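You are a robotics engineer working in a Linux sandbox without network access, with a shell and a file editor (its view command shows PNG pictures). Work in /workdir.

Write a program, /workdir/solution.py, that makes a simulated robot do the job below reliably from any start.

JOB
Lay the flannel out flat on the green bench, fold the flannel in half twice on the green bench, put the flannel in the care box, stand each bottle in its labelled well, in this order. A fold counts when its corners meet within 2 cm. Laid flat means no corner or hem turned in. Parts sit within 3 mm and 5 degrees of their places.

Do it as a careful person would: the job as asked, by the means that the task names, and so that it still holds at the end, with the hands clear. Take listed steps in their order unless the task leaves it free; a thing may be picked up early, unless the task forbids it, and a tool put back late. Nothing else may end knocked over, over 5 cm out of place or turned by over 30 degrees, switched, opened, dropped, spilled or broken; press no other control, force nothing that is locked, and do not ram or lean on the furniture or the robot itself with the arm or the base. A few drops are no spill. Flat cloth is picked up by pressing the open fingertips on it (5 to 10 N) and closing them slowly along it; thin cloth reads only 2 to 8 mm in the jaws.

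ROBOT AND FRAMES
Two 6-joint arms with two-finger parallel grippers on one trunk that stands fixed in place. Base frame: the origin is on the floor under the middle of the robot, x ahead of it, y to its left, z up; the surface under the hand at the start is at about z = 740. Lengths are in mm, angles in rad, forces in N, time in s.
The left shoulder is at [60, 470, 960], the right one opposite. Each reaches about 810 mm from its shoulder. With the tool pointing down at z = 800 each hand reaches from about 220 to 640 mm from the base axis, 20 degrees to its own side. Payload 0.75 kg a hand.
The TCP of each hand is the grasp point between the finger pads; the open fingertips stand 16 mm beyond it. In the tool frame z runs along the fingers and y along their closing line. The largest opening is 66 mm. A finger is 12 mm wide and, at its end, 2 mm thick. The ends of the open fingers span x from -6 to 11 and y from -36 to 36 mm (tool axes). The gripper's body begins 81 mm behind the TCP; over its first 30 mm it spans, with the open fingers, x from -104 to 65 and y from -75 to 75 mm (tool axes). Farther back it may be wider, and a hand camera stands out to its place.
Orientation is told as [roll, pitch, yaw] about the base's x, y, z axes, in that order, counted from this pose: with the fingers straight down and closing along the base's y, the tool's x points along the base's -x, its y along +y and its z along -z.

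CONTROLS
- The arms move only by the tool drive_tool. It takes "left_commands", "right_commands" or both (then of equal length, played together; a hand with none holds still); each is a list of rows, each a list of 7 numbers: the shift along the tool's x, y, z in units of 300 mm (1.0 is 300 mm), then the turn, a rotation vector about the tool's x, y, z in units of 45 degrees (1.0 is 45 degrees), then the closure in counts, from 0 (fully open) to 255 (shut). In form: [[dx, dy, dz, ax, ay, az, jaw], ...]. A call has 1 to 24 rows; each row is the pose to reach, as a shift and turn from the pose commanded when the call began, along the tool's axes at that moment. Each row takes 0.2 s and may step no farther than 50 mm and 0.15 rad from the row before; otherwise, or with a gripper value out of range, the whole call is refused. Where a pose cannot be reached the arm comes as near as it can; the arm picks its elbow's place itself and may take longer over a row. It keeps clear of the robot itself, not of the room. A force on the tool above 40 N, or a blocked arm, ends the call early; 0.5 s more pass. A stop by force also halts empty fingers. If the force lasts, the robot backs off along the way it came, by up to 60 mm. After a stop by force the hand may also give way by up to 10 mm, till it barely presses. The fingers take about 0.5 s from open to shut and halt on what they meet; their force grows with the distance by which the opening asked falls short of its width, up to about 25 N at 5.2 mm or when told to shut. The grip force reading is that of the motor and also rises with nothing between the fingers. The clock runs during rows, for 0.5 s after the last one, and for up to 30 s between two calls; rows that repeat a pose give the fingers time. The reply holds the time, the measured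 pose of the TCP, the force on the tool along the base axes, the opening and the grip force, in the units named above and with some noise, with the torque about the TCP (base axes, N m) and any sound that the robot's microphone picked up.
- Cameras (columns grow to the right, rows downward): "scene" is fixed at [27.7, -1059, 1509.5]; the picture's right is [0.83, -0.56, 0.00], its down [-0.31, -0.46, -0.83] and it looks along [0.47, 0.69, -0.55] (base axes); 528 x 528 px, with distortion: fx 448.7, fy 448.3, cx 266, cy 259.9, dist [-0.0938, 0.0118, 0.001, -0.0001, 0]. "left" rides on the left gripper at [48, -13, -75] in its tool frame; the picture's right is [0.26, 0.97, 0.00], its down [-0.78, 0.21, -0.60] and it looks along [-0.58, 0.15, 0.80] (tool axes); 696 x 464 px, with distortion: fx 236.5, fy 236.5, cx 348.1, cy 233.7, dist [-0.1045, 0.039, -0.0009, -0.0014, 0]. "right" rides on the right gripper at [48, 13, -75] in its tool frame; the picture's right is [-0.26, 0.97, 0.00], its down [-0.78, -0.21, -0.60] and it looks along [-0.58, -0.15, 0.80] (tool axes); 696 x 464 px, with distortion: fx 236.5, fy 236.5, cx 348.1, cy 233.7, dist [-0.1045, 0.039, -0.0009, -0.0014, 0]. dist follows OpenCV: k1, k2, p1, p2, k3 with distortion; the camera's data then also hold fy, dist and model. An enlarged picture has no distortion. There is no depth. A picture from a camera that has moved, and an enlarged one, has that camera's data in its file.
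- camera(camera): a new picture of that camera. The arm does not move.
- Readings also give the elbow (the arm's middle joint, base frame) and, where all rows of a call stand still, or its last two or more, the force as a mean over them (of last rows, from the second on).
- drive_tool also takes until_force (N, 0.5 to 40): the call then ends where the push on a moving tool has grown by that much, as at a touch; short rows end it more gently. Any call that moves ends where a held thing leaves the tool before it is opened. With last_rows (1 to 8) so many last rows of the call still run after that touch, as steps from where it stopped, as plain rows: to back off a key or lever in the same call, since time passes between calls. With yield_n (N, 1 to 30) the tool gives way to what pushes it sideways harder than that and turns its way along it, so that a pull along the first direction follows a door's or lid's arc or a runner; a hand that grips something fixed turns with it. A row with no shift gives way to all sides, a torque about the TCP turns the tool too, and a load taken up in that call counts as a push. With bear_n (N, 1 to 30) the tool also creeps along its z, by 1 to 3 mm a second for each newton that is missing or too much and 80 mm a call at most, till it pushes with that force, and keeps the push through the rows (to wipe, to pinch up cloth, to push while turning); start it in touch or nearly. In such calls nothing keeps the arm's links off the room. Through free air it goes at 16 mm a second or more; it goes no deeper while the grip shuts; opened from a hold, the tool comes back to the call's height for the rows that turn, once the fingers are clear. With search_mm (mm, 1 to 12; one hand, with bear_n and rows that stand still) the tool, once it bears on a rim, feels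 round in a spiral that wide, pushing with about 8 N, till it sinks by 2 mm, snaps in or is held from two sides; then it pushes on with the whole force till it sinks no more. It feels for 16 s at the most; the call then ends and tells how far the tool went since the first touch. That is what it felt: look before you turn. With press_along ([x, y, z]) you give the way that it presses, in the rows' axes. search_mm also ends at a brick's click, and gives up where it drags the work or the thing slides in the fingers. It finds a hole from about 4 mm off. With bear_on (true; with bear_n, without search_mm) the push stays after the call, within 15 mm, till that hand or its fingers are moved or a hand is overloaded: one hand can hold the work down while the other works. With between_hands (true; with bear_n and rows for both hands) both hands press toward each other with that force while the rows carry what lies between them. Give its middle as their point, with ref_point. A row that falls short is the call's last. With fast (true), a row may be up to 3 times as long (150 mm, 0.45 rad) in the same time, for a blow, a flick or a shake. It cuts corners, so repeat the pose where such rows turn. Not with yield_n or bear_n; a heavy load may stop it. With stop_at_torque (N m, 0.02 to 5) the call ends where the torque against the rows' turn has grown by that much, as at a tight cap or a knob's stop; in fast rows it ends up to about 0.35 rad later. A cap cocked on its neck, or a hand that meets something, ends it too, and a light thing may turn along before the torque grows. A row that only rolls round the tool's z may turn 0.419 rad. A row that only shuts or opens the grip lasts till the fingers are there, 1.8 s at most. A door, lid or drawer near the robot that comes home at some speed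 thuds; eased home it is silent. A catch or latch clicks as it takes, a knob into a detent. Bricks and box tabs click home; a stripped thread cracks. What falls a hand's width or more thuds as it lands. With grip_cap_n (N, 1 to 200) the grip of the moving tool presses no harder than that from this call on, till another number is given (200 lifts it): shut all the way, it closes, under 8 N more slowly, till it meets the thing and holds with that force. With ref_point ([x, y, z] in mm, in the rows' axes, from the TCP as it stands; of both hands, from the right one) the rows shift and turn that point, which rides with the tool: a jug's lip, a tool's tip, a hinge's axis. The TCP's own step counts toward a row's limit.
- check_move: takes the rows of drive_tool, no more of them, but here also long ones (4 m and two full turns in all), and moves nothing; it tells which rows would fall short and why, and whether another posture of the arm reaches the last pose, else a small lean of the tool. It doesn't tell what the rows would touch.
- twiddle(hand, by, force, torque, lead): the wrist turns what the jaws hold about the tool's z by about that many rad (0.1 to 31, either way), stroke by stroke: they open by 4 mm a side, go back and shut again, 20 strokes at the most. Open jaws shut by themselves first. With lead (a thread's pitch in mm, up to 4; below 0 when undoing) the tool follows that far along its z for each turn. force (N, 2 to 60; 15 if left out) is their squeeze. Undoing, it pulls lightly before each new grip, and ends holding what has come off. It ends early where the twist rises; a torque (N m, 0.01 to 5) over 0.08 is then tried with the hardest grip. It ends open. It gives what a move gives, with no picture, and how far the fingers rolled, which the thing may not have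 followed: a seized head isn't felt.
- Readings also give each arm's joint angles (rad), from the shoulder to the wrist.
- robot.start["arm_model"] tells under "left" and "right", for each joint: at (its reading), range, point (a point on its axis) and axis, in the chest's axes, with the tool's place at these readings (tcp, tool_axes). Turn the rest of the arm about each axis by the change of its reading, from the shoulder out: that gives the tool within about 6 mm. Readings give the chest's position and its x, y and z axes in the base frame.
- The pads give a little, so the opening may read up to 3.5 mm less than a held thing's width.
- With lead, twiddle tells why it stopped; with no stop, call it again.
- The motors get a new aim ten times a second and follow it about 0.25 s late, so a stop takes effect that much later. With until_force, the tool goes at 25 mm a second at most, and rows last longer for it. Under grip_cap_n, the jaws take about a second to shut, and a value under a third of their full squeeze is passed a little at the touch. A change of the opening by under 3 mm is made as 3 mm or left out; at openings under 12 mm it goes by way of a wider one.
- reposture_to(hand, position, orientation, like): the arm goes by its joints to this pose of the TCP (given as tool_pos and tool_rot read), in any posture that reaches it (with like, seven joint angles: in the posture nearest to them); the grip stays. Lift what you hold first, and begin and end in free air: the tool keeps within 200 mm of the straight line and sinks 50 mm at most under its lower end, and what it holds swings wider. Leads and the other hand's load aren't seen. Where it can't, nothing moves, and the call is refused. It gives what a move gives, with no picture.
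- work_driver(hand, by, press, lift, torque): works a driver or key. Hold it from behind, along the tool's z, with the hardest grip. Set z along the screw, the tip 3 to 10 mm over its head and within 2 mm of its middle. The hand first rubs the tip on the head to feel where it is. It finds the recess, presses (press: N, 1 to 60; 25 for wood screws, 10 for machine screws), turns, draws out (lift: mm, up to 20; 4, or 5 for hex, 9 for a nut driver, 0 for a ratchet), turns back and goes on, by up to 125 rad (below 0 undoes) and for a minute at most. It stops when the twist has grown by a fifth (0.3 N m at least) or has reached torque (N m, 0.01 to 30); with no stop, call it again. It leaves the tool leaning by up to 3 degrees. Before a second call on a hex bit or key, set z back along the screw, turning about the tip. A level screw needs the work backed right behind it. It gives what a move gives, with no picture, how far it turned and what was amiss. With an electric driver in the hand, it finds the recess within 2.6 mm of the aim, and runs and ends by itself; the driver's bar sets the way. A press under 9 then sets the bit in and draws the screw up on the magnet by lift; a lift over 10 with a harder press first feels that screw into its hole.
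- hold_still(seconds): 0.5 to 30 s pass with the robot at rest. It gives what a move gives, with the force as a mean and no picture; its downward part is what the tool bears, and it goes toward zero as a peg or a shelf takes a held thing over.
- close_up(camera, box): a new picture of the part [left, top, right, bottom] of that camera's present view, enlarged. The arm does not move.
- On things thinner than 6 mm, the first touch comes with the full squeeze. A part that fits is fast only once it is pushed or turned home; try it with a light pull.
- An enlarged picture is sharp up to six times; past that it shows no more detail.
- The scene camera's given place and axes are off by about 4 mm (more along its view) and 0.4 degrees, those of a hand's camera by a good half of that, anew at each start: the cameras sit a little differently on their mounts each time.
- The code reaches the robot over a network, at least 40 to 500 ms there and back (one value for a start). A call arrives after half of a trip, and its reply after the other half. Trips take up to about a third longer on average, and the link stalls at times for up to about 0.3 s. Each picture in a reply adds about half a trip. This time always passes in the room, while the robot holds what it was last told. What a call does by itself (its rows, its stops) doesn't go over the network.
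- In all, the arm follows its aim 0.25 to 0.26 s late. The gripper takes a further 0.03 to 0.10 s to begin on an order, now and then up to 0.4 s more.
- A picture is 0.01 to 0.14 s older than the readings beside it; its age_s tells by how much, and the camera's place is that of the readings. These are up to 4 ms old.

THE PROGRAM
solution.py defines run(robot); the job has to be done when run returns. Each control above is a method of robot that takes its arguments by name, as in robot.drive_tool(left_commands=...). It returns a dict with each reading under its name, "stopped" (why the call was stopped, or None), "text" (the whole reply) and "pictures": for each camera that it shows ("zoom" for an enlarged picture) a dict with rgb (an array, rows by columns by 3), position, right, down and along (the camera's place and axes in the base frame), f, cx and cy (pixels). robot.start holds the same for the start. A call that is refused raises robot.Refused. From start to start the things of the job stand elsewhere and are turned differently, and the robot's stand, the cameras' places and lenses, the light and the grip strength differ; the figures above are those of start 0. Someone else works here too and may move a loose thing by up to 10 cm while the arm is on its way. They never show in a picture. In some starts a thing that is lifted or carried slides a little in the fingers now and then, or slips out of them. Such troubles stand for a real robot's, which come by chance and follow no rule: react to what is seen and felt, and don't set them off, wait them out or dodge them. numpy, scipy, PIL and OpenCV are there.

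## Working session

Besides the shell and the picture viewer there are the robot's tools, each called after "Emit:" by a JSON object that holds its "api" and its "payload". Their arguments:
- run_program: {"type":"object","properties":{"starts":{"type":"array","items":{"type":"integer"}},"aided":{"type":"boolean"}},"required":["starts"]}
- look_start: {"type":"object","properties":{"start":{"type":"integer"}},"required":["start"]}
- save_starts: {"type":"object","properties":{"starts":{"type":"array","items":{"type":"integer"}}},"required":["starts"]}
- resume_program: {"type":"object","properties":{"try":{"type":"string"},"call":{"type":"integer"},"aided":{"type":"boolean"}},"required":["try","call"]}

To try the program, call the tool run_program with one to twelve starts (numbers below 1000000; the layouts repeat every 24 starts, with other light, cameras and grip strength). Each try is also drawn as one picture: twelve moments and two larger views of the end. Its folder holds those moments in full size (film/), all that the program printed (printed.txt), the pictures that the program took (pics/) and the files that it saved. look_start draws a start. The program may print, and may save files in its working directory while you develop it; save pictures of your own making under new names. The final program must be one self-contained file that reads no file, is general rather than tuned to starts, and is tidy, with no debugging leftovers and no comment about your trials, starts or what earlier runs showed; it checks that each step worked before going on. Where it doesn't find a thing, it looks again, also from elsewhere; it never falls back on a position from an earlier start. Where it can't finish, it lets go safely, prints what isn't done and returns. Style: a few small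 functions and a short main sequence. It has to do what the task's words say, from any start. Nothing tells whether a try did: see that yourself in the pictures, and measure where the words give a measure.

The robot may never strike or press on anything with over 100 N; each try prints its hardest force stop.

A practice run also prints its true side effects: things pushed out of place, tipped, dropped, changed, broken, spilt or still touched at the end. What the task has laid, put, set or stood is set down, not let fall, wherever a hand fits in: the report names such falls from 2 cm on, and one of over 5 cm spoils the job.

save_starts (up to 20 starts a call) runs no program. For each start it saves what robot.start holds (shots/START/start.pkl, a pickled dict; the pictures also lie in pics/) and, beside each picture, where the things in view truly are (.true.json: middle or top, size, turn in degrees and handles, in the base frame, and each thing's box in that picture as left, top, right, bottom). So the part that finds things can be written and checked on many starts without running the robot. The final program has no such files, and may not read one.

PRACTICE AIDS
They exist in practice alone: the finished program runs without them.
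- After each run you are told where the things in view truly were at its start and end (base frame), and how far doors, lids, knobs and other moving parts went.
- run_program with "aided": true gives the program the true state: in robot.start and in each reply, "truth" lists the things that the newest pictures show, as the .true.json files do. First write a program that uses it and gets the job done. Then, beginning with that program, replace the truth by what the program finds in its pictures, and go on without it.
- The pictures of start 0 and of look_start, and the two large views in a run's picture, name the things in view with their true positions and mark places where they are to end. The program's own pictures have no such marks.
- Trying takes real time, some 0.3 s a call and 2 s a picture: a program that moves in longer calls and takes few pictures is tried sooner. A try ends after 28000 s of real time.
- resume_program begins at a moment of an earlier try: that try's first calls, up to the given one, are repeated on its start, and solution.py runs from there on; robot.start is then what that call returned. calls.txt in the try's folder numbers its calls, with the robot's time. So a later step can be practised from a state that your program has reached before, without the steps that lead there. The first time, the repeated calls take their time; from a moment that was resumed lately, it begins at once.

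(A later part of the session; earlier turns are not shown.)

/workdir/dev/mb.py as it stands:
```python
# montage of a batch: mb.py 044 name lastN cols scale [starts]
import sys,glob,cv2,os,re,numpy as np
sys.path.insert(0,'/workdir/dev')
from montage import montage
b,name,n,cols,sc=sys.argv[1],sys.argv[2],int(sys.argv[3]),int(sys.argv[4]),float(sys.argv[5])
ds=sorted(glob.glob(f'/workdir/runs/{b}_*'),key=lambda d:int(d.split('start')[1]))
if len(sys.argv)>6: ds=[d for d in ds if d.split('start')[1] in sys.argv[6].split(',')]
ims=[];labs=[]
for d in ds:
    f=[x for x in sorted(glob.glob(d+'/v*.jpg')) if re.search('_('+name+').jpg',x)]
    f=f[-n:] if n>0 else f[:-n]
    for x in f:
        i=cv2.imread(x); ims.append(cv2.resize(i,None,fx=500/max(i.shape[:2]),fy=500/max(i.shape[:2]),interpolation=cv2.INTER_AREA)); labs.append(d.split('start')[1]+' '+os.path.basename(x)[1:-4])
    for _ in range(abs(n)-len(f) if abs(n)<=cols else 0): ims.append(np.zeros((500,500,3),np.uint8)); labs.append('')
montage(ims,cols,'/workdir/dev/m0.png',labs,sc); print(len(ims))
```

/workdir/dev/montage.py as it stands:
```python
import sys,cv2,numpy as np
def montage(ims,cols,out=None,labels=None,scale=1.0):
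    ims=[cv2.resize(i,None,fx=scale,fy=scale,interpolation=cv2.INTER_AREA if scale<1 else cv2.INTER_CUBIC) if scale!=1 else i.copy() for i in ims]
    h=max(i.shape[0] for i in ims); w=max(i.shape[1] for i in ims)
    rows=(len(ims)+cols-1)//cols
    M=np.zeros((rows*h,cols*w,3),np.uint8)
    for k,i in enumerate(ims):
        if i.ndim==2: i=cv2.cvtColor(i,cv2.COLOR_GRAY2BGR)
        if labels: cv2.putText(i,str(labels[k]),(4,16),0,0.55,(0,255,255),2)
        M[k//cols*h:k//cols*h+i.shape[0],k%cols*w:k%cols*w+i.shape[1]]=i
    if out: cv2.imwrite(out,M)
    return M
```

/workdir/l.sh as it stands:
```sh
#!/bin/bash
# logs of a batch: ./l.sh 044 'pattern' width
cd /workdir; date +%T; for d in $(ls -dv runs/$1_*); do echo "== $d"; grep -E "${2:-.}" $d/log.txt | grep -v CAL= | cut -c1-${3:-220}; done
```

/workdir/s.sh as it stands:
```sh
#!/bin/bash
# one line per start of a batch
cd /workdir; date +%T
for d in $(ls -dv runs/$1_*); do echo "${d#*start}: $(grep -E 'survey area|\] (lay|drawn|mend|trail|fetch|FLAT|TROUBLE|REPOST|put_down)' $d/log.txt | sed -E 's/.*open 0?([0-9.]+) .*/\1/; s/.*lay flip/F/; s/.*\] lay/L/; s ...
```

Emit:
{"api": "run_program", "payload": {"starts": [49,51,55,56,57,58,62,63,65,66,68,70], "aided": true}}

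```text
start 49: the program ran to its end; ended at 1010 s after 651 calls; force stops 0; side effects: none; picture: runs/094_start49/film.png
truly, at the start (base frame, mm): flannel middle [422.0, 139.0, 761.0], its own corners [[462.0, 102.0, 741.0], [398.0, 39.0, 748.0], [372.0, 92.0, 751.0], [473.0, 277.0, 744.0]], 28% lying open; green bench top [498.0, -80.0, 740.0], turned -90.0 degrees; care box top [368.0, -344.0, 744.0], turned -90.0 degrees; polish bottle middle [543.0, -327.0, 791.0], turned -174.0 degrees; oil bottle middle [656.0, -238.0, 785.0], turned -60.0 degrees; care box middle [368.0, -370.0, 756.0], turned -90.0 degrees
truly, at the end (base frame, mm): flannel middle [487.0, 0.0, 743.0], its own corners [[341.0, -151.0, 741.0], [601.0, -129.0, 755.0], [639.0, 141.0, 741.0], [355.0, 161.0, 752.0]], 93% lying open; green bench top [498.0, -80.0, 740.0], turned -90.0 degrees; care box top [368.0, -343.0, 744.0], turned -90.0 degrees; polish bottle middle [316.0, -475.0, 795.0], turned 168.0 degrees; oil bottle middle [425.0, -474.0, 789.0], turned -81.0 degrees; blue plug middle [416.0, 590.0, 747.0], turned -90.0 degrees; blue lead middle [299.0, 650.0, 743.0]; care box middle [368.0, -369.0, 756.0], turned -90.0 degrees; blue plug middle [416.0, 710.0, 747.0], turned -90.0 degrees; white plug middle [409.0, 759.0, 746.0], turned -90.0 degrees

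start 51: the program ran to its end; ended at 1040 s after 656 calls; force stops 0; side effects: none; picture: runs/094_start51/film.png
truly, at the start (base frame, mm): flannel middle [356.0, 153.0, 766.0], its own corners [[402.0, 135.0, 741.0], [339.0, 62.0, 741.0], [317.0, 112.0, 747.0], [369.0, 300.0, 752.0]], 24% lying open; green bench top [498.0, -180.0, 740.0], turned -90.0 degrees; care box top [368.0, -444.0, 744.0], turned -90.0 degrees; polish bottle middle [718.0, -466.0, 791.0], turned -119.0 degrees; oil bottle middle [625.0, -499.0, 785.0], turned -33.0 degrees; saddle middle [408.0, -980.0, 747.0], turned -95.0 degrees; height wheel middle [363.0, -1045.0, 744.0], turned -90.0 degrees
truly, at the end (base frame, mm): flannel middle [416.0, -6.0, 743.0], its own corners [[562.0, 152.0, 746.0], [273.0, 148.0, 742.0], [295.0, -150.0, 749.0], [558.0, -157.0, 745.0]], 97% lying open; green bench top [498.0, -180.0, 740.0], turned -90.0 degrees; care box top [368.0, -444.0, 744.0], turned -90.0 degrees; polish bottle middle [317.0, -576.0, 795.0], turned -141.0 degrees; oil bottle middle [427.0, -576.0, 789.0], turned -46.0 degrees; blue lead middle [299.0, 550.0, 743.0]; care box middle [368.0, -470.0, 756.0], turned -90.0 degrees; blue plug middle [416.0, 610.0, 747.0], turned -90.0 degrees; white plug middle [410.0, 659.0, 746.0], turned -90.0 degrees; blue plug middle [416.0, 490.0, 747.0], turned -90.0 degrees

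start 55: the program ran to its end; ended at 548 s after 355 calls; force stops 0; side effects: none; picture: runs/094_start55/film.png
truly, at the start (base frame, mm): flannel middle [424.0, 238.0, 760.0], its own corners [[485.0, 242.0, 741.0], [520.0, 173.0, 759.0], [385.0, 178.0, 748.0], [404.0, 365.0, 741.0]], 26% lying open; green bench top [548.0, 20.0, 740.0], turned -90.0 degrees; care box top [418.0, -244.0, 744.0], turned -90.0 degrees; polish bottle middle [605.0, -277.0, 791.0], turned -21.0 degrees; oil bottle middle [603.0, -184.0, 785.0], turned -55.0 degrees; saddle middle [458.0, -780.0, 747.0], turned -95.0 degrees; height wheel middle [413.0, -845.0, 744.0], turned -90.0 degrees; saddle middle [508.0, -780.0, 747.0], turned -91.0 degrees; tailpiece middle [523.0, -835.0, 747.0], turned -92.0 degrees; saddle middle [558.0, -780.0, 747.0], turned -87.0 degrees; bridge bar middle [523.0, -895.0, 745.0], turned -88.0 degrees; saddle middle [608.0, -780.0, 747.0], turned -83.0 degrees; wooden thumb rest middle [628.0, -865.0, 748.0], turned -90.0 degrees; black knurled knob middle [683.0, -840.0, 749.0], turned -90.0 degrees
truly, at the end (base frame, mm): flannel middle [413.0, -238.0, 748.0], its own corners [[338.0, -175.0, 755.0], [343.0, -164.0, 745.0], [341.0, -162.0, 747.0], [341.0, -163.0, 750.0]], 26% lying open; green bench top [548.0, 20.0, 740.0], turned -90.0 degrees; care box top [416.0, -244.0, 744.0], turned -90.0 degrees; polish bottle middle [619.0, -338.0, 758.0], turned 13.0 degrees; oil bottle middle [473.0, -376.0, 789.0], turned -89.0 degrees; care box middle [416.0, -270.0, 756.0], turned -90.0 degrees

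start 56: the program ran to its end; ended at 921 s after 645 calls; force stops 0; side effects: none; picture: runs/094_start56/film.png
truly, at the start (base frame, mm): flannel middle [387.0, 231.0, 759.0], its own corners [[428.0, 244.0, 741.0], [416.0, 145.0, 756.0], [347.0, 181.0, 741.0], [316.0, 356.0, 741.0]], 24% lying open; green bench top [498.0, -80.0, 740.0], turned -90.0 degrees; care box top [368.0, -344.0, 744.0], turned -90.0 degrees; polish bottle middle [633.0, -211.0, 791.0], turned -65.0 degrees; oil bottle middle [541.0, -353.0, 785.0], turned -165.0 degrees; saddle middle [458.0, -880.0, 747.0], turned -91.0 degrees; height wheel middle [363.0, -945.0, 744.0], turned -90.0 degrees; saddle middle [508.0, -880.0, 747.0], turned -87.0 degrees; tailpiece middle [473.0, -935.0, 747.0], turned -92.0 degrees; saddle middle [558.0, -880.0, 747.0], turned -83.0 degrees; bridge bar middle [473.0, -995.0, 745.0], turned -88.0 degrees; care box middle [368.0, -370.0, 756.0], turned -90.0 degrees; wooden thumb rest middle [578.0, -965.0, 748.0], turned -90.0 degrees
truly, at the end (base frame, mm): flannel middle [495.0, -2.0, 743.0], its own corners [[606.0, -105.0, 753.0], [366.0, -163.0, 741.0], [344.0, 149.0, 741.0], [638.0, 146.0, 747.0]], 90% lying open; green bench top [498.0, -80.0, 740.0], turned -90.0 degrees; care box top [369.0, -346.0, 744.0], turned -90.0 degrees; polish bottle middle [318.0, -478.0, 795.0], turned -91.0 degrees; oil bottle middle [428.0, -477.0, 789.0], turned 180.0 degrees; blue lead middle [299.0, 650.0, 743.0]; care box middle [369.0, -372.0, 756.0], turned -90.0 degrees; blue plug middle [416.0, 590.0, 747.0], turned -90.0 degrees; blue plug middle [416.0, 710.0, 747.0], turned -90.0 degrees

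start 57: the program crashed; ended at 12 s after 7 calls; force stops 0; side effects: none; picture: runs/094_start57/film.png
truly, at the start (base frame, mm): flannel middle [495.0, 362.0, 763.0], its own corners [[532.0, 371.0, 741.0], [522.0, 273.0, 741.0], [460.0, 315.0, 741.0], [453.0, 494.0, 742.0]], 25% lying open; green bench top [598.0, 20.0, 740.0], turned -90.0 degrees; care box top [468.0, -244.0, 744.0], turned -90.0 degrees; polish bottle middle [709.0, -232.0, 791.0], turned 159.0 degrees; oil bottle middle [734.0, -336.0, 785.0], turned 10.0 degrees; care box middle [468.0, -270.0, 756.0], turned -90.0 degrees
truly, at the end (base frame, mm): flannel middle [495.0, 362.0, 763.0], its own corners [[532.0, 371.0, 741.0], [522.0, 273.0, 741.0], [460.0, 315.0, 741.0], [453.0, 494.0, 742.0]], 25% lying open; green bench top [598.0, 20.0, 740.0], turned -90.0 degrees; care box top [468.0, -244.0, 744.0], turned -90.0 degrees; polish bottle middle [709.0, -232.0, 791.0], turned 159.0 degrees; oil bottle middle [734.0, -336.0, 785.0], turned 10.0 degrees; blue lead middle [399.0, 750.0, 743.0]; blue plug middle [516.0, 690.0, 747.0], turned -90.0 degrees; blue plug middle [516.0, 810.0, 747.0], turned -90.0 degrees
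Traceback (most recent call last):
  File "solution.py", line 1647, in run
    rig=begin(robot); get_bearings(rig)
                      ~~~~~~~~~~~~^^^^^
  File "solution.py", line 1577, in g
    r=f(*a,**k)
  File "solution.py", line 1495, in get_bearings
    raise Trouble(reason)
<run_path>.Trouble: the green bench is not to be seen

start 58: the program ran to its end; ended at 695 s after 441 calls; force stops 0; side effects: none; picture: runs/094_start58/film.png
truly, at the start (base frame, mm): flannel middle [456.0, 218.0, 766.0], its own corners [[498.0, 197.0, 741.0], [421.0, 123.0, 741.0], [430.0, 179.0, 741.0], [495.0, 365.0, 756.0]], 24% lying open; green bench top [598.0, -80.0, 740.0], turned -90.0 degrees; care box top [468.0, -344.0, 744.0], turned -90.0 degrees; polish bottle middle [757.0, -343.0, 791.0], turned -23.0 degrees; oil bottle middle [651.0, -315.0, 785.0], turned 169.0 degrees; saddle middle [508.0, -880.0, 747.0], turned -95.0 degrees; saddle middle [558.0, -880.0, 747.0], turned -91.0 degrees
truly, at the end (base frame, mm): flannel middle [464.0, -339.0, 748.0], its own corners [[393.0, -274.0, 761.0], [386.0, -270.0, 745.0], [385.0, -267.0, 746.0], [399.0, -272.0, 761.0]], 27% lying open; green bench top [598.0, -80.0, 740.0], turned -90.0 degrees; care box top [469.0, -344.0, 744.0], turned -90.0 degrees; polish bottle middle [419.0, -475.0, 795.0], turned -83.0 degrees; oil bottle middle [529.0, -475.0, 789.0], turned 147.0 degrees; blue lead middle [399.0, 650.0, 743.0]; care box middle [470.0, -370.0, 756.0], turned -90.0 degrees; blue plug middle [516.0, 590.0, 747.0], turned -90.0 degrees; blue plug middle [516.0, 710.0, 747.0], turned -90.0 degrees; white plug middle [510.0, 759.0, 746.0], turned -90.0 degrees

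start 62: the program ran to its end; ended at 1140 s after 686 calls; force stops 0; side effects: none; picture: runs/094_start62/film.png
truly, at the start (base frame, mm): flannel middle [449.0, 288.0, 760.0], its own corners [[500.0, 277.0, 741.0], [446.0, 199.0, 741.0], [367.0, 279.0, 749.0], [436.0, 430.0, 741.0]], 23% lying open; green bench top [548.0, 20.0, 740.0], turned -90.0 degrees; care box top [418.0, -244.0, 744.0], turned -90.0 degrees; polish bottle middle [581.0, -433.0, 791.0], turned -155.0 degrees; oil bottle middle [648.0, -292.0, 785.0], turned 88.0 degrees; saddle middle [458.0, -780.0, 747.0], turned -95.0 degrees; height wheel middle [413.0, -845.0, 744.0], turned -90.0 degrees; saddle middle [508.0, -780.0, 747.0], turned -91.0 degrees; tailpiece middle [523.0, -835.0, 747.0], turned -92.0 degrees; saddle middle [558.0, -780.0, 747.0], turned -87.0 degrees; bridge bar middle [523.0, -895.0, 745.0], turned -88.0 degrees; saddle middle [608.0, -780.0, 747.0], turned -83.0 degrees
truly, at the end (base frame, mm): flannel middle [423.0, 48.0, 742.0], its own corners [[569.0, 199.0, 745.0], [283.0, 205.0, 745.0], [282.0, -108.0, 741.0], [564.0, -108.0, 746.0]], 97% lying open; green bench top [548.0, 20.0, 740.0], turned -90.0 degrees; care box top [419.0, -245.0, 744.0], turned -90.0 degrees; polish bottle middle [368.0, -375.0, 795.0], turned -143.0 degrees; oil bottle middle [476.0, -376.0, 789.0], turned 84.0 degrees; care box middle [419.0, -271.0, 756.0], turned -90.0 degrees; blue plug middle [466.0, 690.0, 747.0], turned -90.0 degrees; blue lead middle [349.0, 750.0, 743.0]

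start 63: the program ran to its end; ended at 630 s after 424 calls; force stops 0; side effects: none; picture: runs/094_start63/film.png
truly, at the start (base frame, mm): flannel middle [359.0, 308.0, 767.0], its own corners [[405.0, 288.0, 741.0], [361.0, 200.0, 741.0], [317.0, 288.0, 741.0], [342.0, 450.0, 767.0]], 20% lying open; green bench top [498.0, 20.0, 740.0], turned -90.0 degrees; care box top [368.0, -244.0, 744.0], turned -90.0 degrees; polish bottle middle [571.0, -374.0, 791.0], turned 156.0 degrees; oil bottle middle [582.0, -58.0, 785.0], turned 55.0 degrees; care box middle [368.0, -270.0, 756.0], turned -90.0 degrees
truly, at the end (base frame, mm): flannel middle [374.0, -239.0, 749.0], its own corners [[312.0, -163.0, 749.0], [313.0, -155.0, 746.0], [332.0, -169.0, 749.0], [364.0, -183.0, 749.0]], 26% lying open; green bench top [498.0, 20.0, 740.0], turned -90.0 degrees; care box top [368.0, -244.0, 744.0], turned -90.0 degrees; polish bottle middle [318.0, -375.0, 795.0], turned 165.0 degrees; oil bottle middle [428.0, -375.0, 789.0], turned 30.0 degrees; care box middle [369.0, -270.0, 756.0], turned -90.0 degrees; saddle middle [408.0, -780.0, 747.0], turned -95.0 degrees; saddle middle [458.0, -780.0, 747.0], turned -91.0 degrees

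start 65: the program ran to its end; ended at 530 s after 349 calls; force stops 0; side effects: none; picture: runs/094_start65/film.png
truly, at the start (base frame, mm): flannel middle [385.0, 196.0, 764.0], its own corners [[425.0, 187.0, 741.0], [365.0, 105.0, 741.0], [322.0, 176.0, 741.0], [371.0, 345.0, 755.0]], 22% lying open; green bench top [498.0, -80.0, 740.0], turned -90.0 degrees; care box top [368.0, -344.0, 744.0], turned -90.0 degrees; polish bottle middle [663.0, -259.0, 791.0], turned -25.0 degrees; oil bottle middle [545.0, -346.0, 785.0], turned -8.0 degrees; saddle middle [408.0, -880.0, 747.0], turned -95.0 degrees; height wheel middle [363.0, -945.0, 744.0], turned -90.0 degrees; saddle middle [458.0, -880.0, 747.0], turned -91.0 degrees; saddle middle [508.0, -880.0, 747.0], turned -87.0 degrees; tailpiece middle [473.0, -935.0, 747.0], turned -92.0 degrees; saddle middle [558.0, -880.0, 747.0], turned -83.0 degrees; bridge bar middle [473.0, -995.0, 745.0], turned -88.0 degrees; care box middle [368.0, -370.0, 756.0], turned -90.0 degrees; wooden thumb rest middle [578.0, -965.0, 748.0], turned -90.0 degrees
truly, at the end (base frame, mm): flannel middle [367.0, -342.0, 749.0], its own corners [[292.0, -271.0, 751.0], [292.0, -273.0, 749.0], [294.0, -275.0, 745.0], [291.0, -278.0, 756.0]], 25% lying open; green bench top [498.0, -80.0, 740.0], turned -90.0 degrees; care box top [370.0, -344.0, 744.0], turned -89.0 degrees; polish bottle middle [320.0, -476.0, 795.0], turned -45.0 degrees; oil bottle middle [430.0, -475.0, 789.0], turned -24.0 degrees; blue lead middle [299.0, 650.0, 743.0]; care box middle [370.0, -370.0, 756.0], turned -89.0 degrees; blue plug middle [416.0, 590.0, 747.0], turned -90.0 degrees; blue plug middle [416.0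, 710.0, 747.0], turned -90.0 degrees; white plug middle [410.0, 759.0, 746.0], turned -90.0 degrees

start 66: the program ran to its end; ended at 1103 s after 730 calls; force stops 0; side effects: none; picture: runs/094_start66/film.png
truly, at the start (base frame, mm): flannel middle [461.0, 294.0, 762.0], its own corners [[525.0, 290.0, 741.0], [500.0, 189.0, 743.0], [392.0, 263.0, 745.0], [475.0, 431.0, 741.0]], 25% lying open; green bench top [598.0, 20.0, 740.0], turned -90.0 degrees; care box top [468.0, -244.0, 744.0], turned -90.0 degrees; polish bottle middle [680.0, -194.0, 791.0], turned -58.0 degrees; oil bottle middle [502.0, -76.0, 785.0], turned -84.0 degrees; saddle middle [508.0, -780.0, 747.0], turned -95.0 degrees; height wheel middle [463.0, -845.0, 744.0], turned -90.0 degrees; saddle middle [558.0, -780.0, 747.0], turned -91.0 degrees; tailpiece middle [573.0, -835.0, 747.0], turned -92.0 degrees; saddle middle [608.0, -780.0, 747.0], turned -87.0 degrees; bridge bar middle [573.0, -895.0, 745.0], turned -88.0 degrees; saddle middle [658.0, -780.0, 747.0], turned -83.0 degrees; wooden thumb rest middle [678.0, -865.0, 748.0], turned -90.0 degrees
truly, at the end (base frame, mm): flannel middle [430.0, 13.0, 744.0], its own corners [[536.0, -96.0, 741.0], [618.0, 100.0, 744.0], [314.0, 191.0, 741.0], [333.0, -91.0, 748.0]], 82% lying open; green bench top [598.0, 20.0, 740.0], turned -90.0 degrees; care box top [469.0, -250.0, 744.0], turned -91.0 degrees; polish bottle middle [415.0, -381.0, 795.0], turned -86.0 degrees; oil bottle middle [525.0, -382.0, 789.0], turned -133.0 degrees; blue lead middle [399.0, 750.0, 743.0]; care box middle [468.0, -276.0, 756.0], turned -91.0 degrees; blue plug middle [516.0, 690.0, 747.0], turned -90.0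 degrees; blue plug middle [516.0, 810.0, 747.0], turned -90.0 degrees

start 68: the program ran to its end; ended at 993 s after 674 calls; force stops 0; side effects: none; picture: runs/094_start68/film.png
truly, at the start (base frame, mm): flannel middle [374.0, 155.0, 759.0], its own corners [[452.0, 127.0, 741.0], [391.0, 50.0, 742.0], [314.0, 143.0, 741.0], [475.0, 264.0, 748.0]], 30% lying open; green bench top [498.0, -80.0, 740.0], turned -90.0 degrees; care box top [368.0, -344.0, 744.0], turned -90.0 degrees; polish bottle middle [747.0, -300.0, 791.0], turned -159.0 degrees; oil bottle middle [559.0, -325.0, 785.0], turned -60.0 degrees; saddle middle [408.0, -880.0, 747.0], turned -95.0 degrees; height wheel middle [363.0, -945.0, 744.0], turned -90.0 degrees; saddle middle [458.0, -880.0, 747.0], turned -91.0 degrees; saddle middle [508.0, -880.0, 747.0], turned -87.0 degrees; tailpiece middle [473.0, -935.0, 747.0], turned -92.0 degrees
truly, at the end (base frame, mm): flannel middle [314.0, 39.0, 749.0], its own corners [[320.0, -112.0, 741.0], [349.0, 52.0, 748.0], [387.0, 124.0, 741.0], [376.0, -48.0, 741.0]], 32% lying open; green bench top [498.0, -80.0, 740.0], turned -90.0 degrees; care box top [367.0, -344.0, 744.0], turned -90.0 degrees; polish bottle middle [314.0, -475.0, 795.0], turned -123.0 degrees; oil bottle middle [423.0, -476.0, 789.0], turned -78.0 degrees; blue plug middle [416.0, 590.0, 747.0], turned -90.0 degrees; blue lead middle [299.0, 650.0, 743.0]; care box middle [367.0, -370.0, 756.0], turned -90.0 degrees; blue plug middle [416.0, 710.0, 747.0], turned -90.0 degrees; white plug middle [409.0, 759.0, 746.0], turned -90.0 degrees

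start 70: the program ran to its end; ended at 582 s after 344 calls; force stops 0; side effects: none; picture: runs/094_start70/film.png
truly, at the start (base frame, mm): flannel middle [372.0, 298.0, 759.0], its own corners [[403.0, 265.0, 741.0], [331.0, 192.0, 741.0], [291.0, 307.0, 747.0], [441.0, 428.0, 750.0]], 25% lying open; green bench top [498.0, 20.0, 740.0], turned -90.0 degrees; care box top [368.0, -244.0, 744.0], turned -90.0 degrees; polish bottle middle [594.0, -344.0, 791.0], turned -138.0 degrees; oil bottle middle [500.0, -66.0, 785.0], turned -89.0 degrees; saddle middle [408.0, -780.0, 747.0], turned -95.0 degrees; saddle middle [458.0, -780.0, 747.0], turned -91.0 degrees; saddle middle [508.0, -780.0, 747.0], turned -87.0 degrees; tailpiece middle [473.0, -835.0, 747.0], turned -92.0 degrees; height wheel middle [363.0, -845.0, 744.0], turned -90.0 degrees; saddle middle [558.0, -780.0, 747.0], turned -83.0 degrees; bridge bar middle [473.0, -895.0, 745.0], turned -88.0 degrees; wooden thumb rest middle [578.0, -865.0, 748.0], turned -90.0 degrees; black knurled knob middle [633.0, -840.0, 749.0], turned -90.0 degrees
truly, at the end (base frame, mm): flannel middle [374.0, -230.0, 750.0], its own corners [[307.0, -145.0, 755.0], [310.0, -146.0, 753.0], [298.0, -179.0, 755.0], [306.0, -165.0, 750.0]], 26% lying open; green bench top [498.0, 20.0, 740.0], turned -90.0 degrees; care box top [372.0, -244.0, 744.0], turned -89.0 degrees; polish bottle middle [323.0, -376.0, 795.0], turned -132.0 degrees; oil bottle middle [432.0, -374.0, 789.0], turned -109.0 degrees; blue plug middle [416.0, 690.0, 747.0], turned -90.0 degrees; blue lead middle [299.0, 750.0, 743.0]; height wheel middle [363.0, -845.0, 744.0], turned -90.0 degrees; saddle middle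 [408.0, -780.0, 747.0], turned -95.0 degrees
```

```bash
cd /workdir; ./s.sh 094; ./l.sh 094 'FLAT|fold1|fold2|neat|clamp right [2-9]\.|boxed|AWAY|BOTTLES|TROUBLE|STOP.*force| end ' 400 | sed -E 's/\[\[.*\]\] open//; s/ t=[0-9]+//; s/top [0-9.]+//' | grep -v 'clamp right 2.[0-4]' | cut -c1-130
```

```text
23:52:31
49: .28 L .53 L .96 m .96 .96 ! p t .2 L .76 L .91 L .98 m .97 .89 d L .92 F .95 m .95 L .98 m .98 L .97 m .96 L 
51: .24 L .5 L .98 m .98 L .96 m m m .97 L .96 F .83 m .83 L .95 m m m .96 .96 ! p t .23 L .5 L .93 L .93 L 
55: .26 f .31 L .51 L .98 .98 ! 
56: .24 f .27 L .44 L .91 L .93 m m .94 L .98 .98 ! p ! .26 L .33 f .39 L .58 L .48 L .89 L .93 L 
57: ! ! ! ! 
58: .24 f .27 L .54 L .93 L .95 m m .95 L .99 .99 
62: .23 f .25 L .51 f t .5 L .51 L .94 m .93 L .95 m m .96 L .94 m .95 F .89 L .99 m .99 L .97 m m ! p ! .97 m .97 L .98 m .97 L .98 m .98 F .82 L .93 L 
63: .2 f .23 L .47 f .52 L .95 L .96 m .96 .96 ! 
65: .22 f .25 L .51 L .96 .96 
66: .25 f .6 L .64 f t .44 L .85 L .88 L .92 .83 d L .91 .78 d L .9 L .9 .79 d L .9 L .91 .81 d L .87 L .91 .8 d L ! p ! .86 L .87 .82 d L 
68: .3 L .52 L .93 L .93 L .93 L .9 L .91 L .9 L .93 L .9 L .94 L .93 L .97 .97 ! p ! .27 L .32 ! p 
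70: .25 f .27 L .97 .97 
23:52:31
== runs/094_start49
[165 r=320] FLAT  0.96  [281, 287, 291, 310, 412, 415]
[181 r=377] fold1  0.49  [10, 29, 301, 308, 311, 318]
[210 r=518] fold2  0.27  [18, 21, 25, 29, 32, 37]
[214 r=520] neat [11.7  8.5  0. ] [11.7  9.6  2.5  5.8] [18, 21, 25, 29, 32, 37]
[239 r=593] clamp right 3.2
[247 r=636] boxed  0.28  [22, 23, 25, 31, 34, 46]
[250 r=639] neat [19. 18. 79.] [ 7.5 12.  13.9 19. ] [22, 23, 25, 31, 34, 46]
[250 r=639] TROUBLE the corners of the folded flannel do not meet
[649 r=1730] BOTTLES
[651 r=1732] end  0.93  [261, 273, 285, 313, 380, 417]
== runs/094_start51
[294 r=759] FLAT  0.96  [264, 288, 299, 307, 405, 414]
[308 r=798] fold1  0.44  [10, 35, 263, 263, 295, 295]
[337 r=942] fold2  0.25  [18, 28, 32, 33, 35, 38]
[341 r=946] neat [ 2.7 14.6  0. ] [-2.2  2.7  2.2 -1.4] [18, 28, 32, 33, 35, 38]
[368 r=1110] clamp right 4.8
[376 r=1192] boxed  0.26  [10, 23, 27, 30, 30, 38]
[379 r=1196] neat [ 13.1  20.1 194. ] [ 6.2  4.   5.8 13.1] [10, 23, 27, 30, 30, 38]
[379 r=1196] TROUBLE the corners of the folded flannel do not meet
[654 r=1761] BOTTLES
[656 r=1764] end  0.97  [263, 289, 299, 309, 403, 417]
== runs/094_start55
[181 r=390] FLAT  0.98  [290, 296, 308, 314, 426, 429]
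[196 r=489] fold1  0.49  [6, 8, 293, 295, 296, 298]
[227 r=612] fold2  0.26  [3, 6, 7, 10, 11, 11]
[231 r=615] neat [4.7 6.1 0. ] [ 1.9 -0.   4.7  0.7] [3, 6, 7, 10, 11, 11]
[258 r=710] clamp right 3.8
[266 r=768] boxed  0.26  [3, 3, 5, 12, 15, 15]
[269 r=771] neat [3.7 9.4 0. ] [0.1 3.7 3.6 1.9] [3, 3, 5, 12, 15, 15]
[269 r=771] AWAY [3, 3, 5, 12, 15, 15]
[353 r=839] TROUBLE not every bottle is seen standing in its well
[355 r=841] end  0.26  [3, 3, 5, 13, 16, 16]
== runs/094_start56
[257 r=611] FLAT  0.98  [292, 292, 311, 313, 425, 430]
[276 r=657] fold1  0.48  [2, 9, 295, 295, 297, 297]
[307 r=778] fold2  0.26  [3, 11, 12, 93, 93, 100]
[311 r=780] neat [  4.8  11.6 430. ] [ 0.7 -0.5  4.8  3.9] [3, 11, 12, 93, 93, 100]
[311 r=780] TROUBLE the corners of the folded flannel do not meet
[318 r=787] TROUBLE the flannel is not to be seen
[643 r=1734] BOTTLES
[645 r=1736] end  0.9  [247, 253, 294, 313, 365, 412]
== runs/094_start57
[3 r=4] TROUBLE the green bench is not to be seen
[5 r=7] TROUBLE the green bench is not to be seen
[7 r=9] TROUBLE the green bench is not to be seen
[7 r=9] TROUBLE the green bench is not to be seen
== runs/094_start58
[199 r=593] FLAT  0.99  [282, 294, 306, 313, 415, 431]
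[218 r=644] fold1  0.49  [9, 17, 280, 283, 297, 300]
[249 r=773] fold2  0.27  [5, 13, 24, 25, 25, 28]
[253 r=777] neat [3.3 6.1 0. ] [-0.1  3.3  0.6  0.2] [5, 13, 24, 25, 25, 28]
[281 r=874] clamp right 3.4
[289 r=922] boxed  0.27  [3, 6, 18, 18, 21, 21]
[292 r=926] neat [11.9 13.7  0. ] [-2.7  4.  11.9  3.8] [3, 6, 18, 18, 21, 21]
[292 r=926] AWAY [3, 6, 18, 18, 21, 21]
[439 r=1164] BOTTLES
[441 r=1168] end  0.27  [3, 6, 18, 18, 21, 21]
== runs/094_start62
[391 r=1211] TROUBLE the flannel does not come to lie flat
[398 r=1218] TROUBLE the flannel is not to be seen
[684 r=1839] BOTTLES
[686 r=1843] end  0.97  [282, 286, 307, 313, 420, 421]
== runs/094_start63
[218 r=537] FLAT  0.96  [260, 289, 306, 307, 395, 427]
[234 r=578] fold1  0.48  [5, 13, 306, 310, 317, 321]
[268 r=722] fold2  0.26  [11, 24, 41, 41, 64, 64]
[272 r=725] neat [7.7 6.2 0. ] [ 1.8 -0.9  7.7  3.5] [11, 24, 41, 41, 64, 64]
[295 r=813] clamp right 3.8
[303 r=877] boxed  0.25  [9, 22, 25, 35, 57, 59]
[306 r=880] neat [4.2 9.7 0. ] [-1.5  3.1  4.2  2.8] [9, 22, 25, 35, 57, 59]
[306 r=880] AWAY [9, 22, 25, 35, 57, 59]
[422 r=1028] TROUBLE not every bottle is seen standing in its well
[424 r=1032] end  0.26  [9, 21, 24, 35, 56, 58]
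== runs/094_start65
[168 r=426] FLAT  0.96  [280, 293, 305, 311, 413, 427]
[188 r=486] fold1  0.47  [7, 9, 290, 291, 296, 297]
[217 r=612] fold2  0.26  [4, 7, 8, 9, 9, 9]
[221 r=615] neat [5.3 6.4 0. ] [0.7 4.9 5.3 3.4] [4, 7, 8, 9, 9, 9]
[245 r=703] clamp right 5.3
[253 r=784] boxed  0.26  [3, 5, 8, 9, 9, 12]
[256 r=788] neat [ 7.2 10.3  0. ] [-1.8  4.9  4.   7.2] [3, 5, 8, 9, 9, 12]
[256 r=788] AWAY [3, 5, 8, 9, 9, 12]
[347 r=866] BOTTLES
[349 r=868] end  0.25  [3, 5, 7, 9, 9, 12]
== runs/094_start66
[531 r=1521] TROUBLE the flannel does not come to lie flat
[539 r=1529] TROUBLE the flannel is not to be seen
[728 r=1805] BOTTLES
[730 r=1808] end  0.82  [203, 212, 283, 317, 343, 363]
== runs/094_start68
[411 r=1343] FLAT  0.97  [286, 291, 299, 308, 409, 429]
[428 r=1386] fold1  0.48  [14, 22, 280, 293, 294, 307]
[458 r=1500] fold2  0.27  [11, 21, 22, 23, 27, 30]
[462 r=1502] neat [15.5 11.8  0. ] [ 5.9 15.5  2.9  3.4] [11, 21, 22, 23, 27, 30]
[462 r=1502] TROUBLE the corners of the folded flannel do not meet
[469 r=1509] TROUBLE the flannel is not to be seen
[541 r=1733] TROUBLE the fingers do not get hold of the flannel
[672 r=1859] BOTTLES
[674 r=1862] end  0.32  [82, 85, 104, 167, 172, 245]
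== runs/094_start70
[140 r=269] FLAT  0.97  [280, 294, 304, 309, 414, 425]
[156 r=327] fold1  0.47  [4, 12, 311, 312, 313, 314]
[189 r=495] fold2  0.27  [9, 21, 22, 26, 28, 32]
[193 r=501] neat [13.3 11.1  0. ] [13.3 -0.2  1.4  0.6] [9, 21, 22, 26, 28, 32]
[220 r=590] clamp right 3.4
[228 r=640] boxed  0.27  [5, 18, 19, 21, 36, 36]
[231 r=643] neat [13.5 11.8 42. ] [-3.4 10.6 10.2 13.5] [5, 18, 19, 21, 36, 36]
[231 r=643] AWAY [5, 18, 19, 21, 36, 36]
[342 r=740] BOTTLES
[344 r=744] end  0.26  [4, 17, 20, 21, 35, 35]
```

```bash
cd /workdir; python3 dev/mb.py 094 'FLAT|fold1|end_taken|fold2' 4 8 0.48 49 51 56 58 63 68 70 55; grep -B1 -h FLAT runs/094_start{49,51,56,58,63,68,70,55,65}/log.txt | grep survey | cut -c1-220
```

```text
4
[164 t=227 r=319] survey area 89975 sides [290. 315. 291. 305.] miss [12.  3. 11.  7.] bulk [0.01, 0.0, 0.05, 0.01] [[585, -145, 741], [294, -150, 741], [280, 137, 749], [560, 164, 741]] open 0.96 top 751.0
[293 t=498 r=758] survey area 89721 sides [307. 290. 312. 291.] miss [ 6.  9. 11.  4.] bulk [0.02, 0.04, 0.08, 0.01] [[281, 135, 746], [300, -152, 747], [597, -119, 748], [588, 145, 748]] open 0.96 top 753.0
[256 t=381 r=610] survey area 92639 sides [314. 291. 311. 297.] miss [2. 4. 2. 6.] bulk [0.0, 0.0, 0.01, 0.0] [[604, 148, 745], [605, -144, 741], [292, -148, 741], [293, 144, 741]] open 0.98 top 750.0
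[198 t=355 r=592] survey area 91420 sides [310. 291. 314. 291.] miss [3. 6. 9. 2.] bulk [0.01, 0.0, 0.04, 0.0] [[319, 146, 741], [326, -148, 742], [639, -142, 741], [625, 140, 741]] open 0.99 top 752.0
[217 t=344 r=536] survey area 88911 sides [290. 313. 282. 310.] miss [ 7.  8.  1. 10.] bulk [0.01, 0.0, 0.0, 0.01] [[637, -78, 741], [349, -101, 741], [361, 205, 741], [620, 229, 742]] open 0.96 top 752.0
[410 t=690 r=1342] survey area 88569 sides [302. 288. 304. 294.] miss [6. 6. 2. 1.] bulk [0.0, 0.1, 0.0, 0.01] [[596, 142, 744], [580, -144, 741], [281, -149, 742], [288, 142, 741]] open 0.97 top 757.0
[139 t=232 r=268] survey area 90994 sides [291. 313. 287. 312.] miss [9. 5. 7. 2.] bulk [0.01, 0.01, 0.0, 0.0] [[561, -95, 741], [281, -85, 741], [274, 219, 743], [568, 214, 741]] open 0.97 top 754.0
[180 t=270 r=388] survey area 91910 sides [308. 292. 311. 295.] miss [1. 3. 3. 5.] bulk [0.01, 0.0, 0.01, 0.0] [[273, 186, 745], [299, -103, 742], [606, -79, 741], [586, 216, 743]] open 0.98 top 748.0
[167 t=263 r=425] survey area 90765 sides [310. 293. 310. 288.] miss [2. 6. 3. 6.] bulk [0.03, 0.01, 0.0, 0.03] [[590, 138, 741], [573, -154, 745], [270, -123, 747], [280, 157, 748]] open 0.96 top 749.0
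```

View /workdir/dev/m0.png

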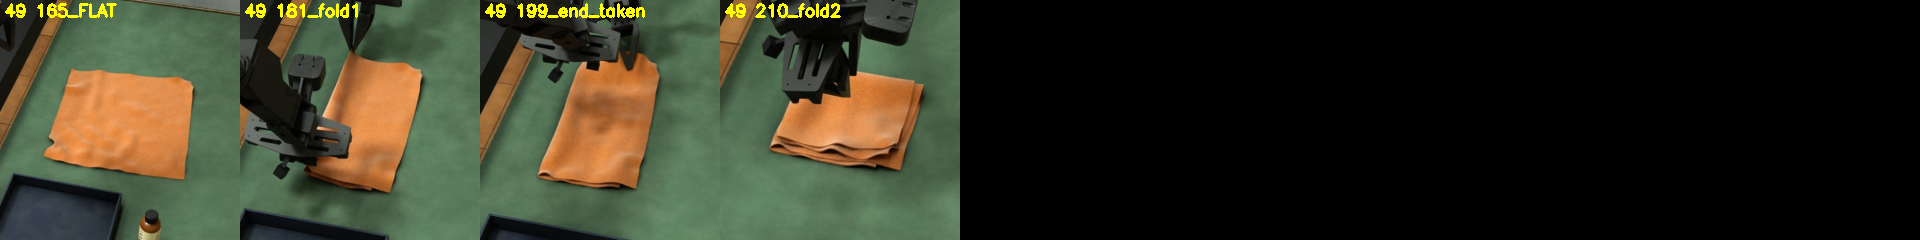

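```bash
cd /workdir; cat dev/mb.py; python3 dev/mb.py 094 'FLAT|fold1|end_taken|fold2' 4 4 0.85 51,58,63,68
```

```text
# montage of a batch: mb.py 044 name lastN cols scale [starts]
import sys,glob,cv2,os,re,numpy as np
sys.path.insert(0,'/workdir/dev')
from montage import montage
b,name,n,cols,sc=sys.argv[1],sys.argv[2],int(sys.argv[3]),int(sys.argv[4]),float(sys.argv[5])
ds=sorted(glob.glob(f'/workdir/runs/{b}_*'),key=lambda d:int(d.split('start')[1]))
if len(sys.argv)>6: ds=[d for d in ds if d.split('start')[1] in sys.argv[6].split(',')]
ims=[];labs=[]
for d in ds:
    f=[x for x in sorted(glob.glob(d+'/v*.jpg')) if re.search('_('+name+').jpg',x)]
    f=f[-n:] if n>0 else f[:-n]
    for x in f:
        i=cv2.imread(x); ims.append(cv2.resize(i,None,fx=500/max(i.shape[:2]),fy=500/max(i.shape[:2]),interpolation=cv2.INTER_AREA)); labs.append(d.split('start')[1]+' '+os.path.basename(x)[1:-4])
    for _ in range(abs(n)-len(f) if abs(n)<=cols else 0): ims.append(np.zeros((500,500,3),np.uint8)); labs.append('')
montage(ims,cols,'/workdir/dev/m0.png',labs,sc); print(len(ims))
16
```

View /workdir/dev/m0.png

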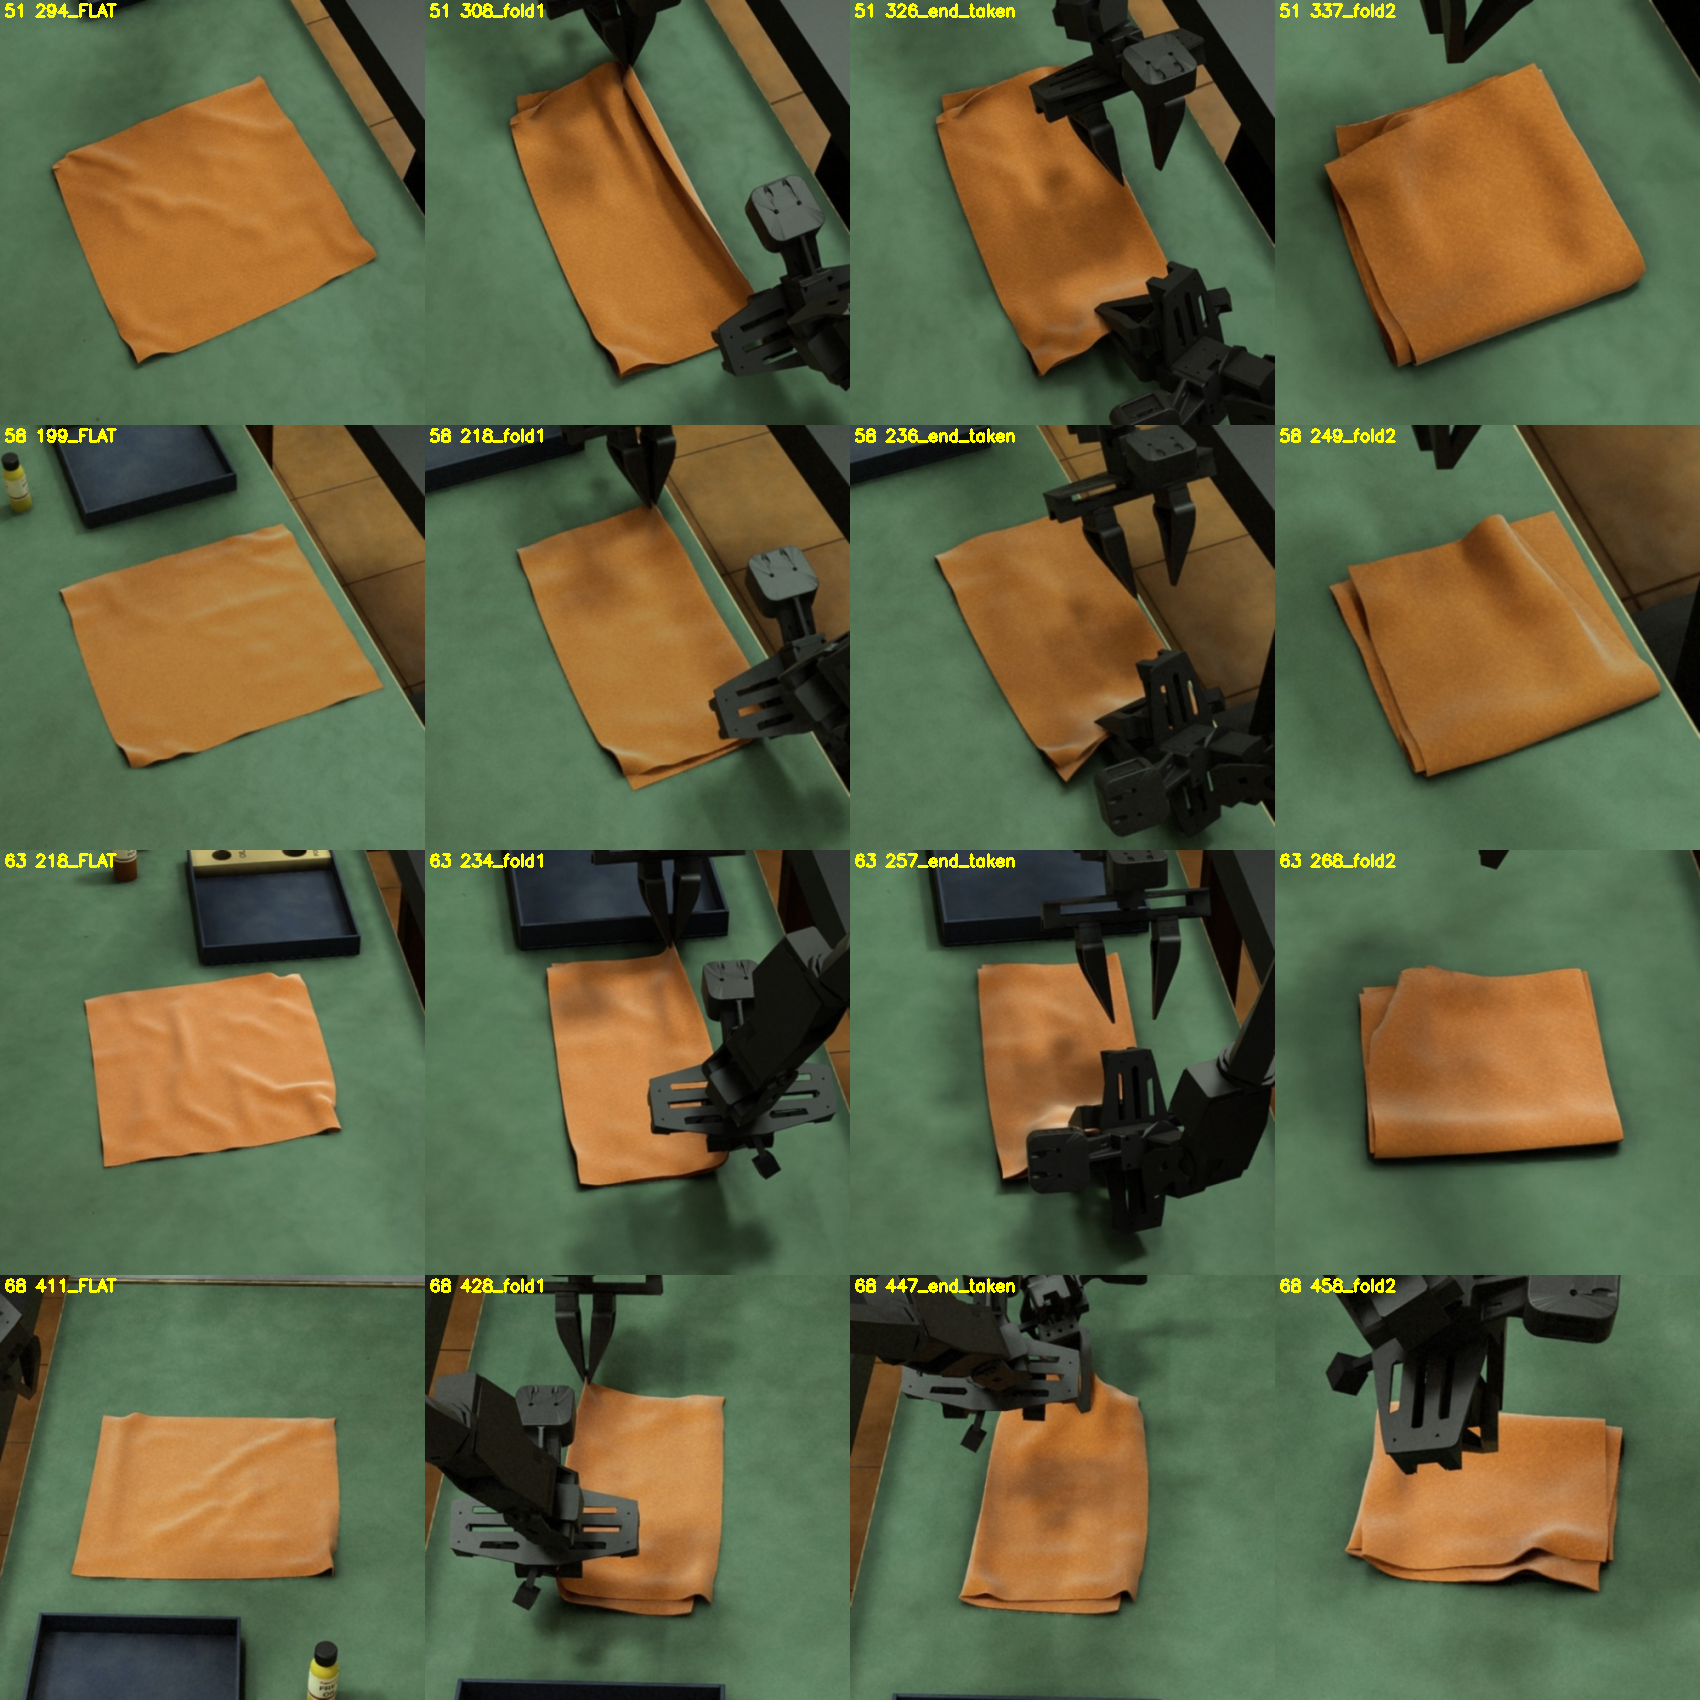

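```bash
cd /workdir; for f in $(ls dev/e[0-9]*.py dev/g[0-9]*.py dev/a[0-9]*.py dev/t[0-9]*.py | sort -V); do echo "$(basename $f): $(grep -h -o -E '^def [a-z_0-9]+' $f | cut -c5- | grep -v '^run$' | tr '\n' ' ')"; done | grep -v ': $' | tr '\n' ';'; echo; grep -l -E "bear" dev/e*.py dev/g*.py | sort -V | tr '\n' ' '
```

```text
a2.py: load ;a3.py: moved feats model edges fit ;a4.py: model balance edges true_cam views solve ;a6.py: jac ;a7.py: ortho ;a8.py: model edges torque true_cam views solve ;a9.py: fitall ;g3.py: lv ;g4.py: lv ;g5.py: lv ;g10.py: sweep ;g37.py: attempt ;g38.py: profile ;g40.py: clamp _st ;g41.py: take_end ;g42.py: _flat _lim put_in_box seated ;g43.py: nudge ;g44.py: cam slide box2 ;g45.py: cam box2 ;g46.py: _lim _cl ;t2.py: at_hem ;t3.py: wrist_angles rep pair ;t4.py: leaned show ;t5.py: ax ;
dev/e6.py dev/e10.py dev/e11.py dev/e12.py dev/e14.py dev/e21.py dev/e22.py dev/e24.py dev/e30.py dev/e31.py dev/e32.py dev/g1.py dev/g2.py dev/g3.py dev/g4.py dev/g5.py dev/g10.py dev/g31.py dev/g32.py dev/g33.py dev/g34.py dev/g43.py dev/g44.py dev/g45.py 
```

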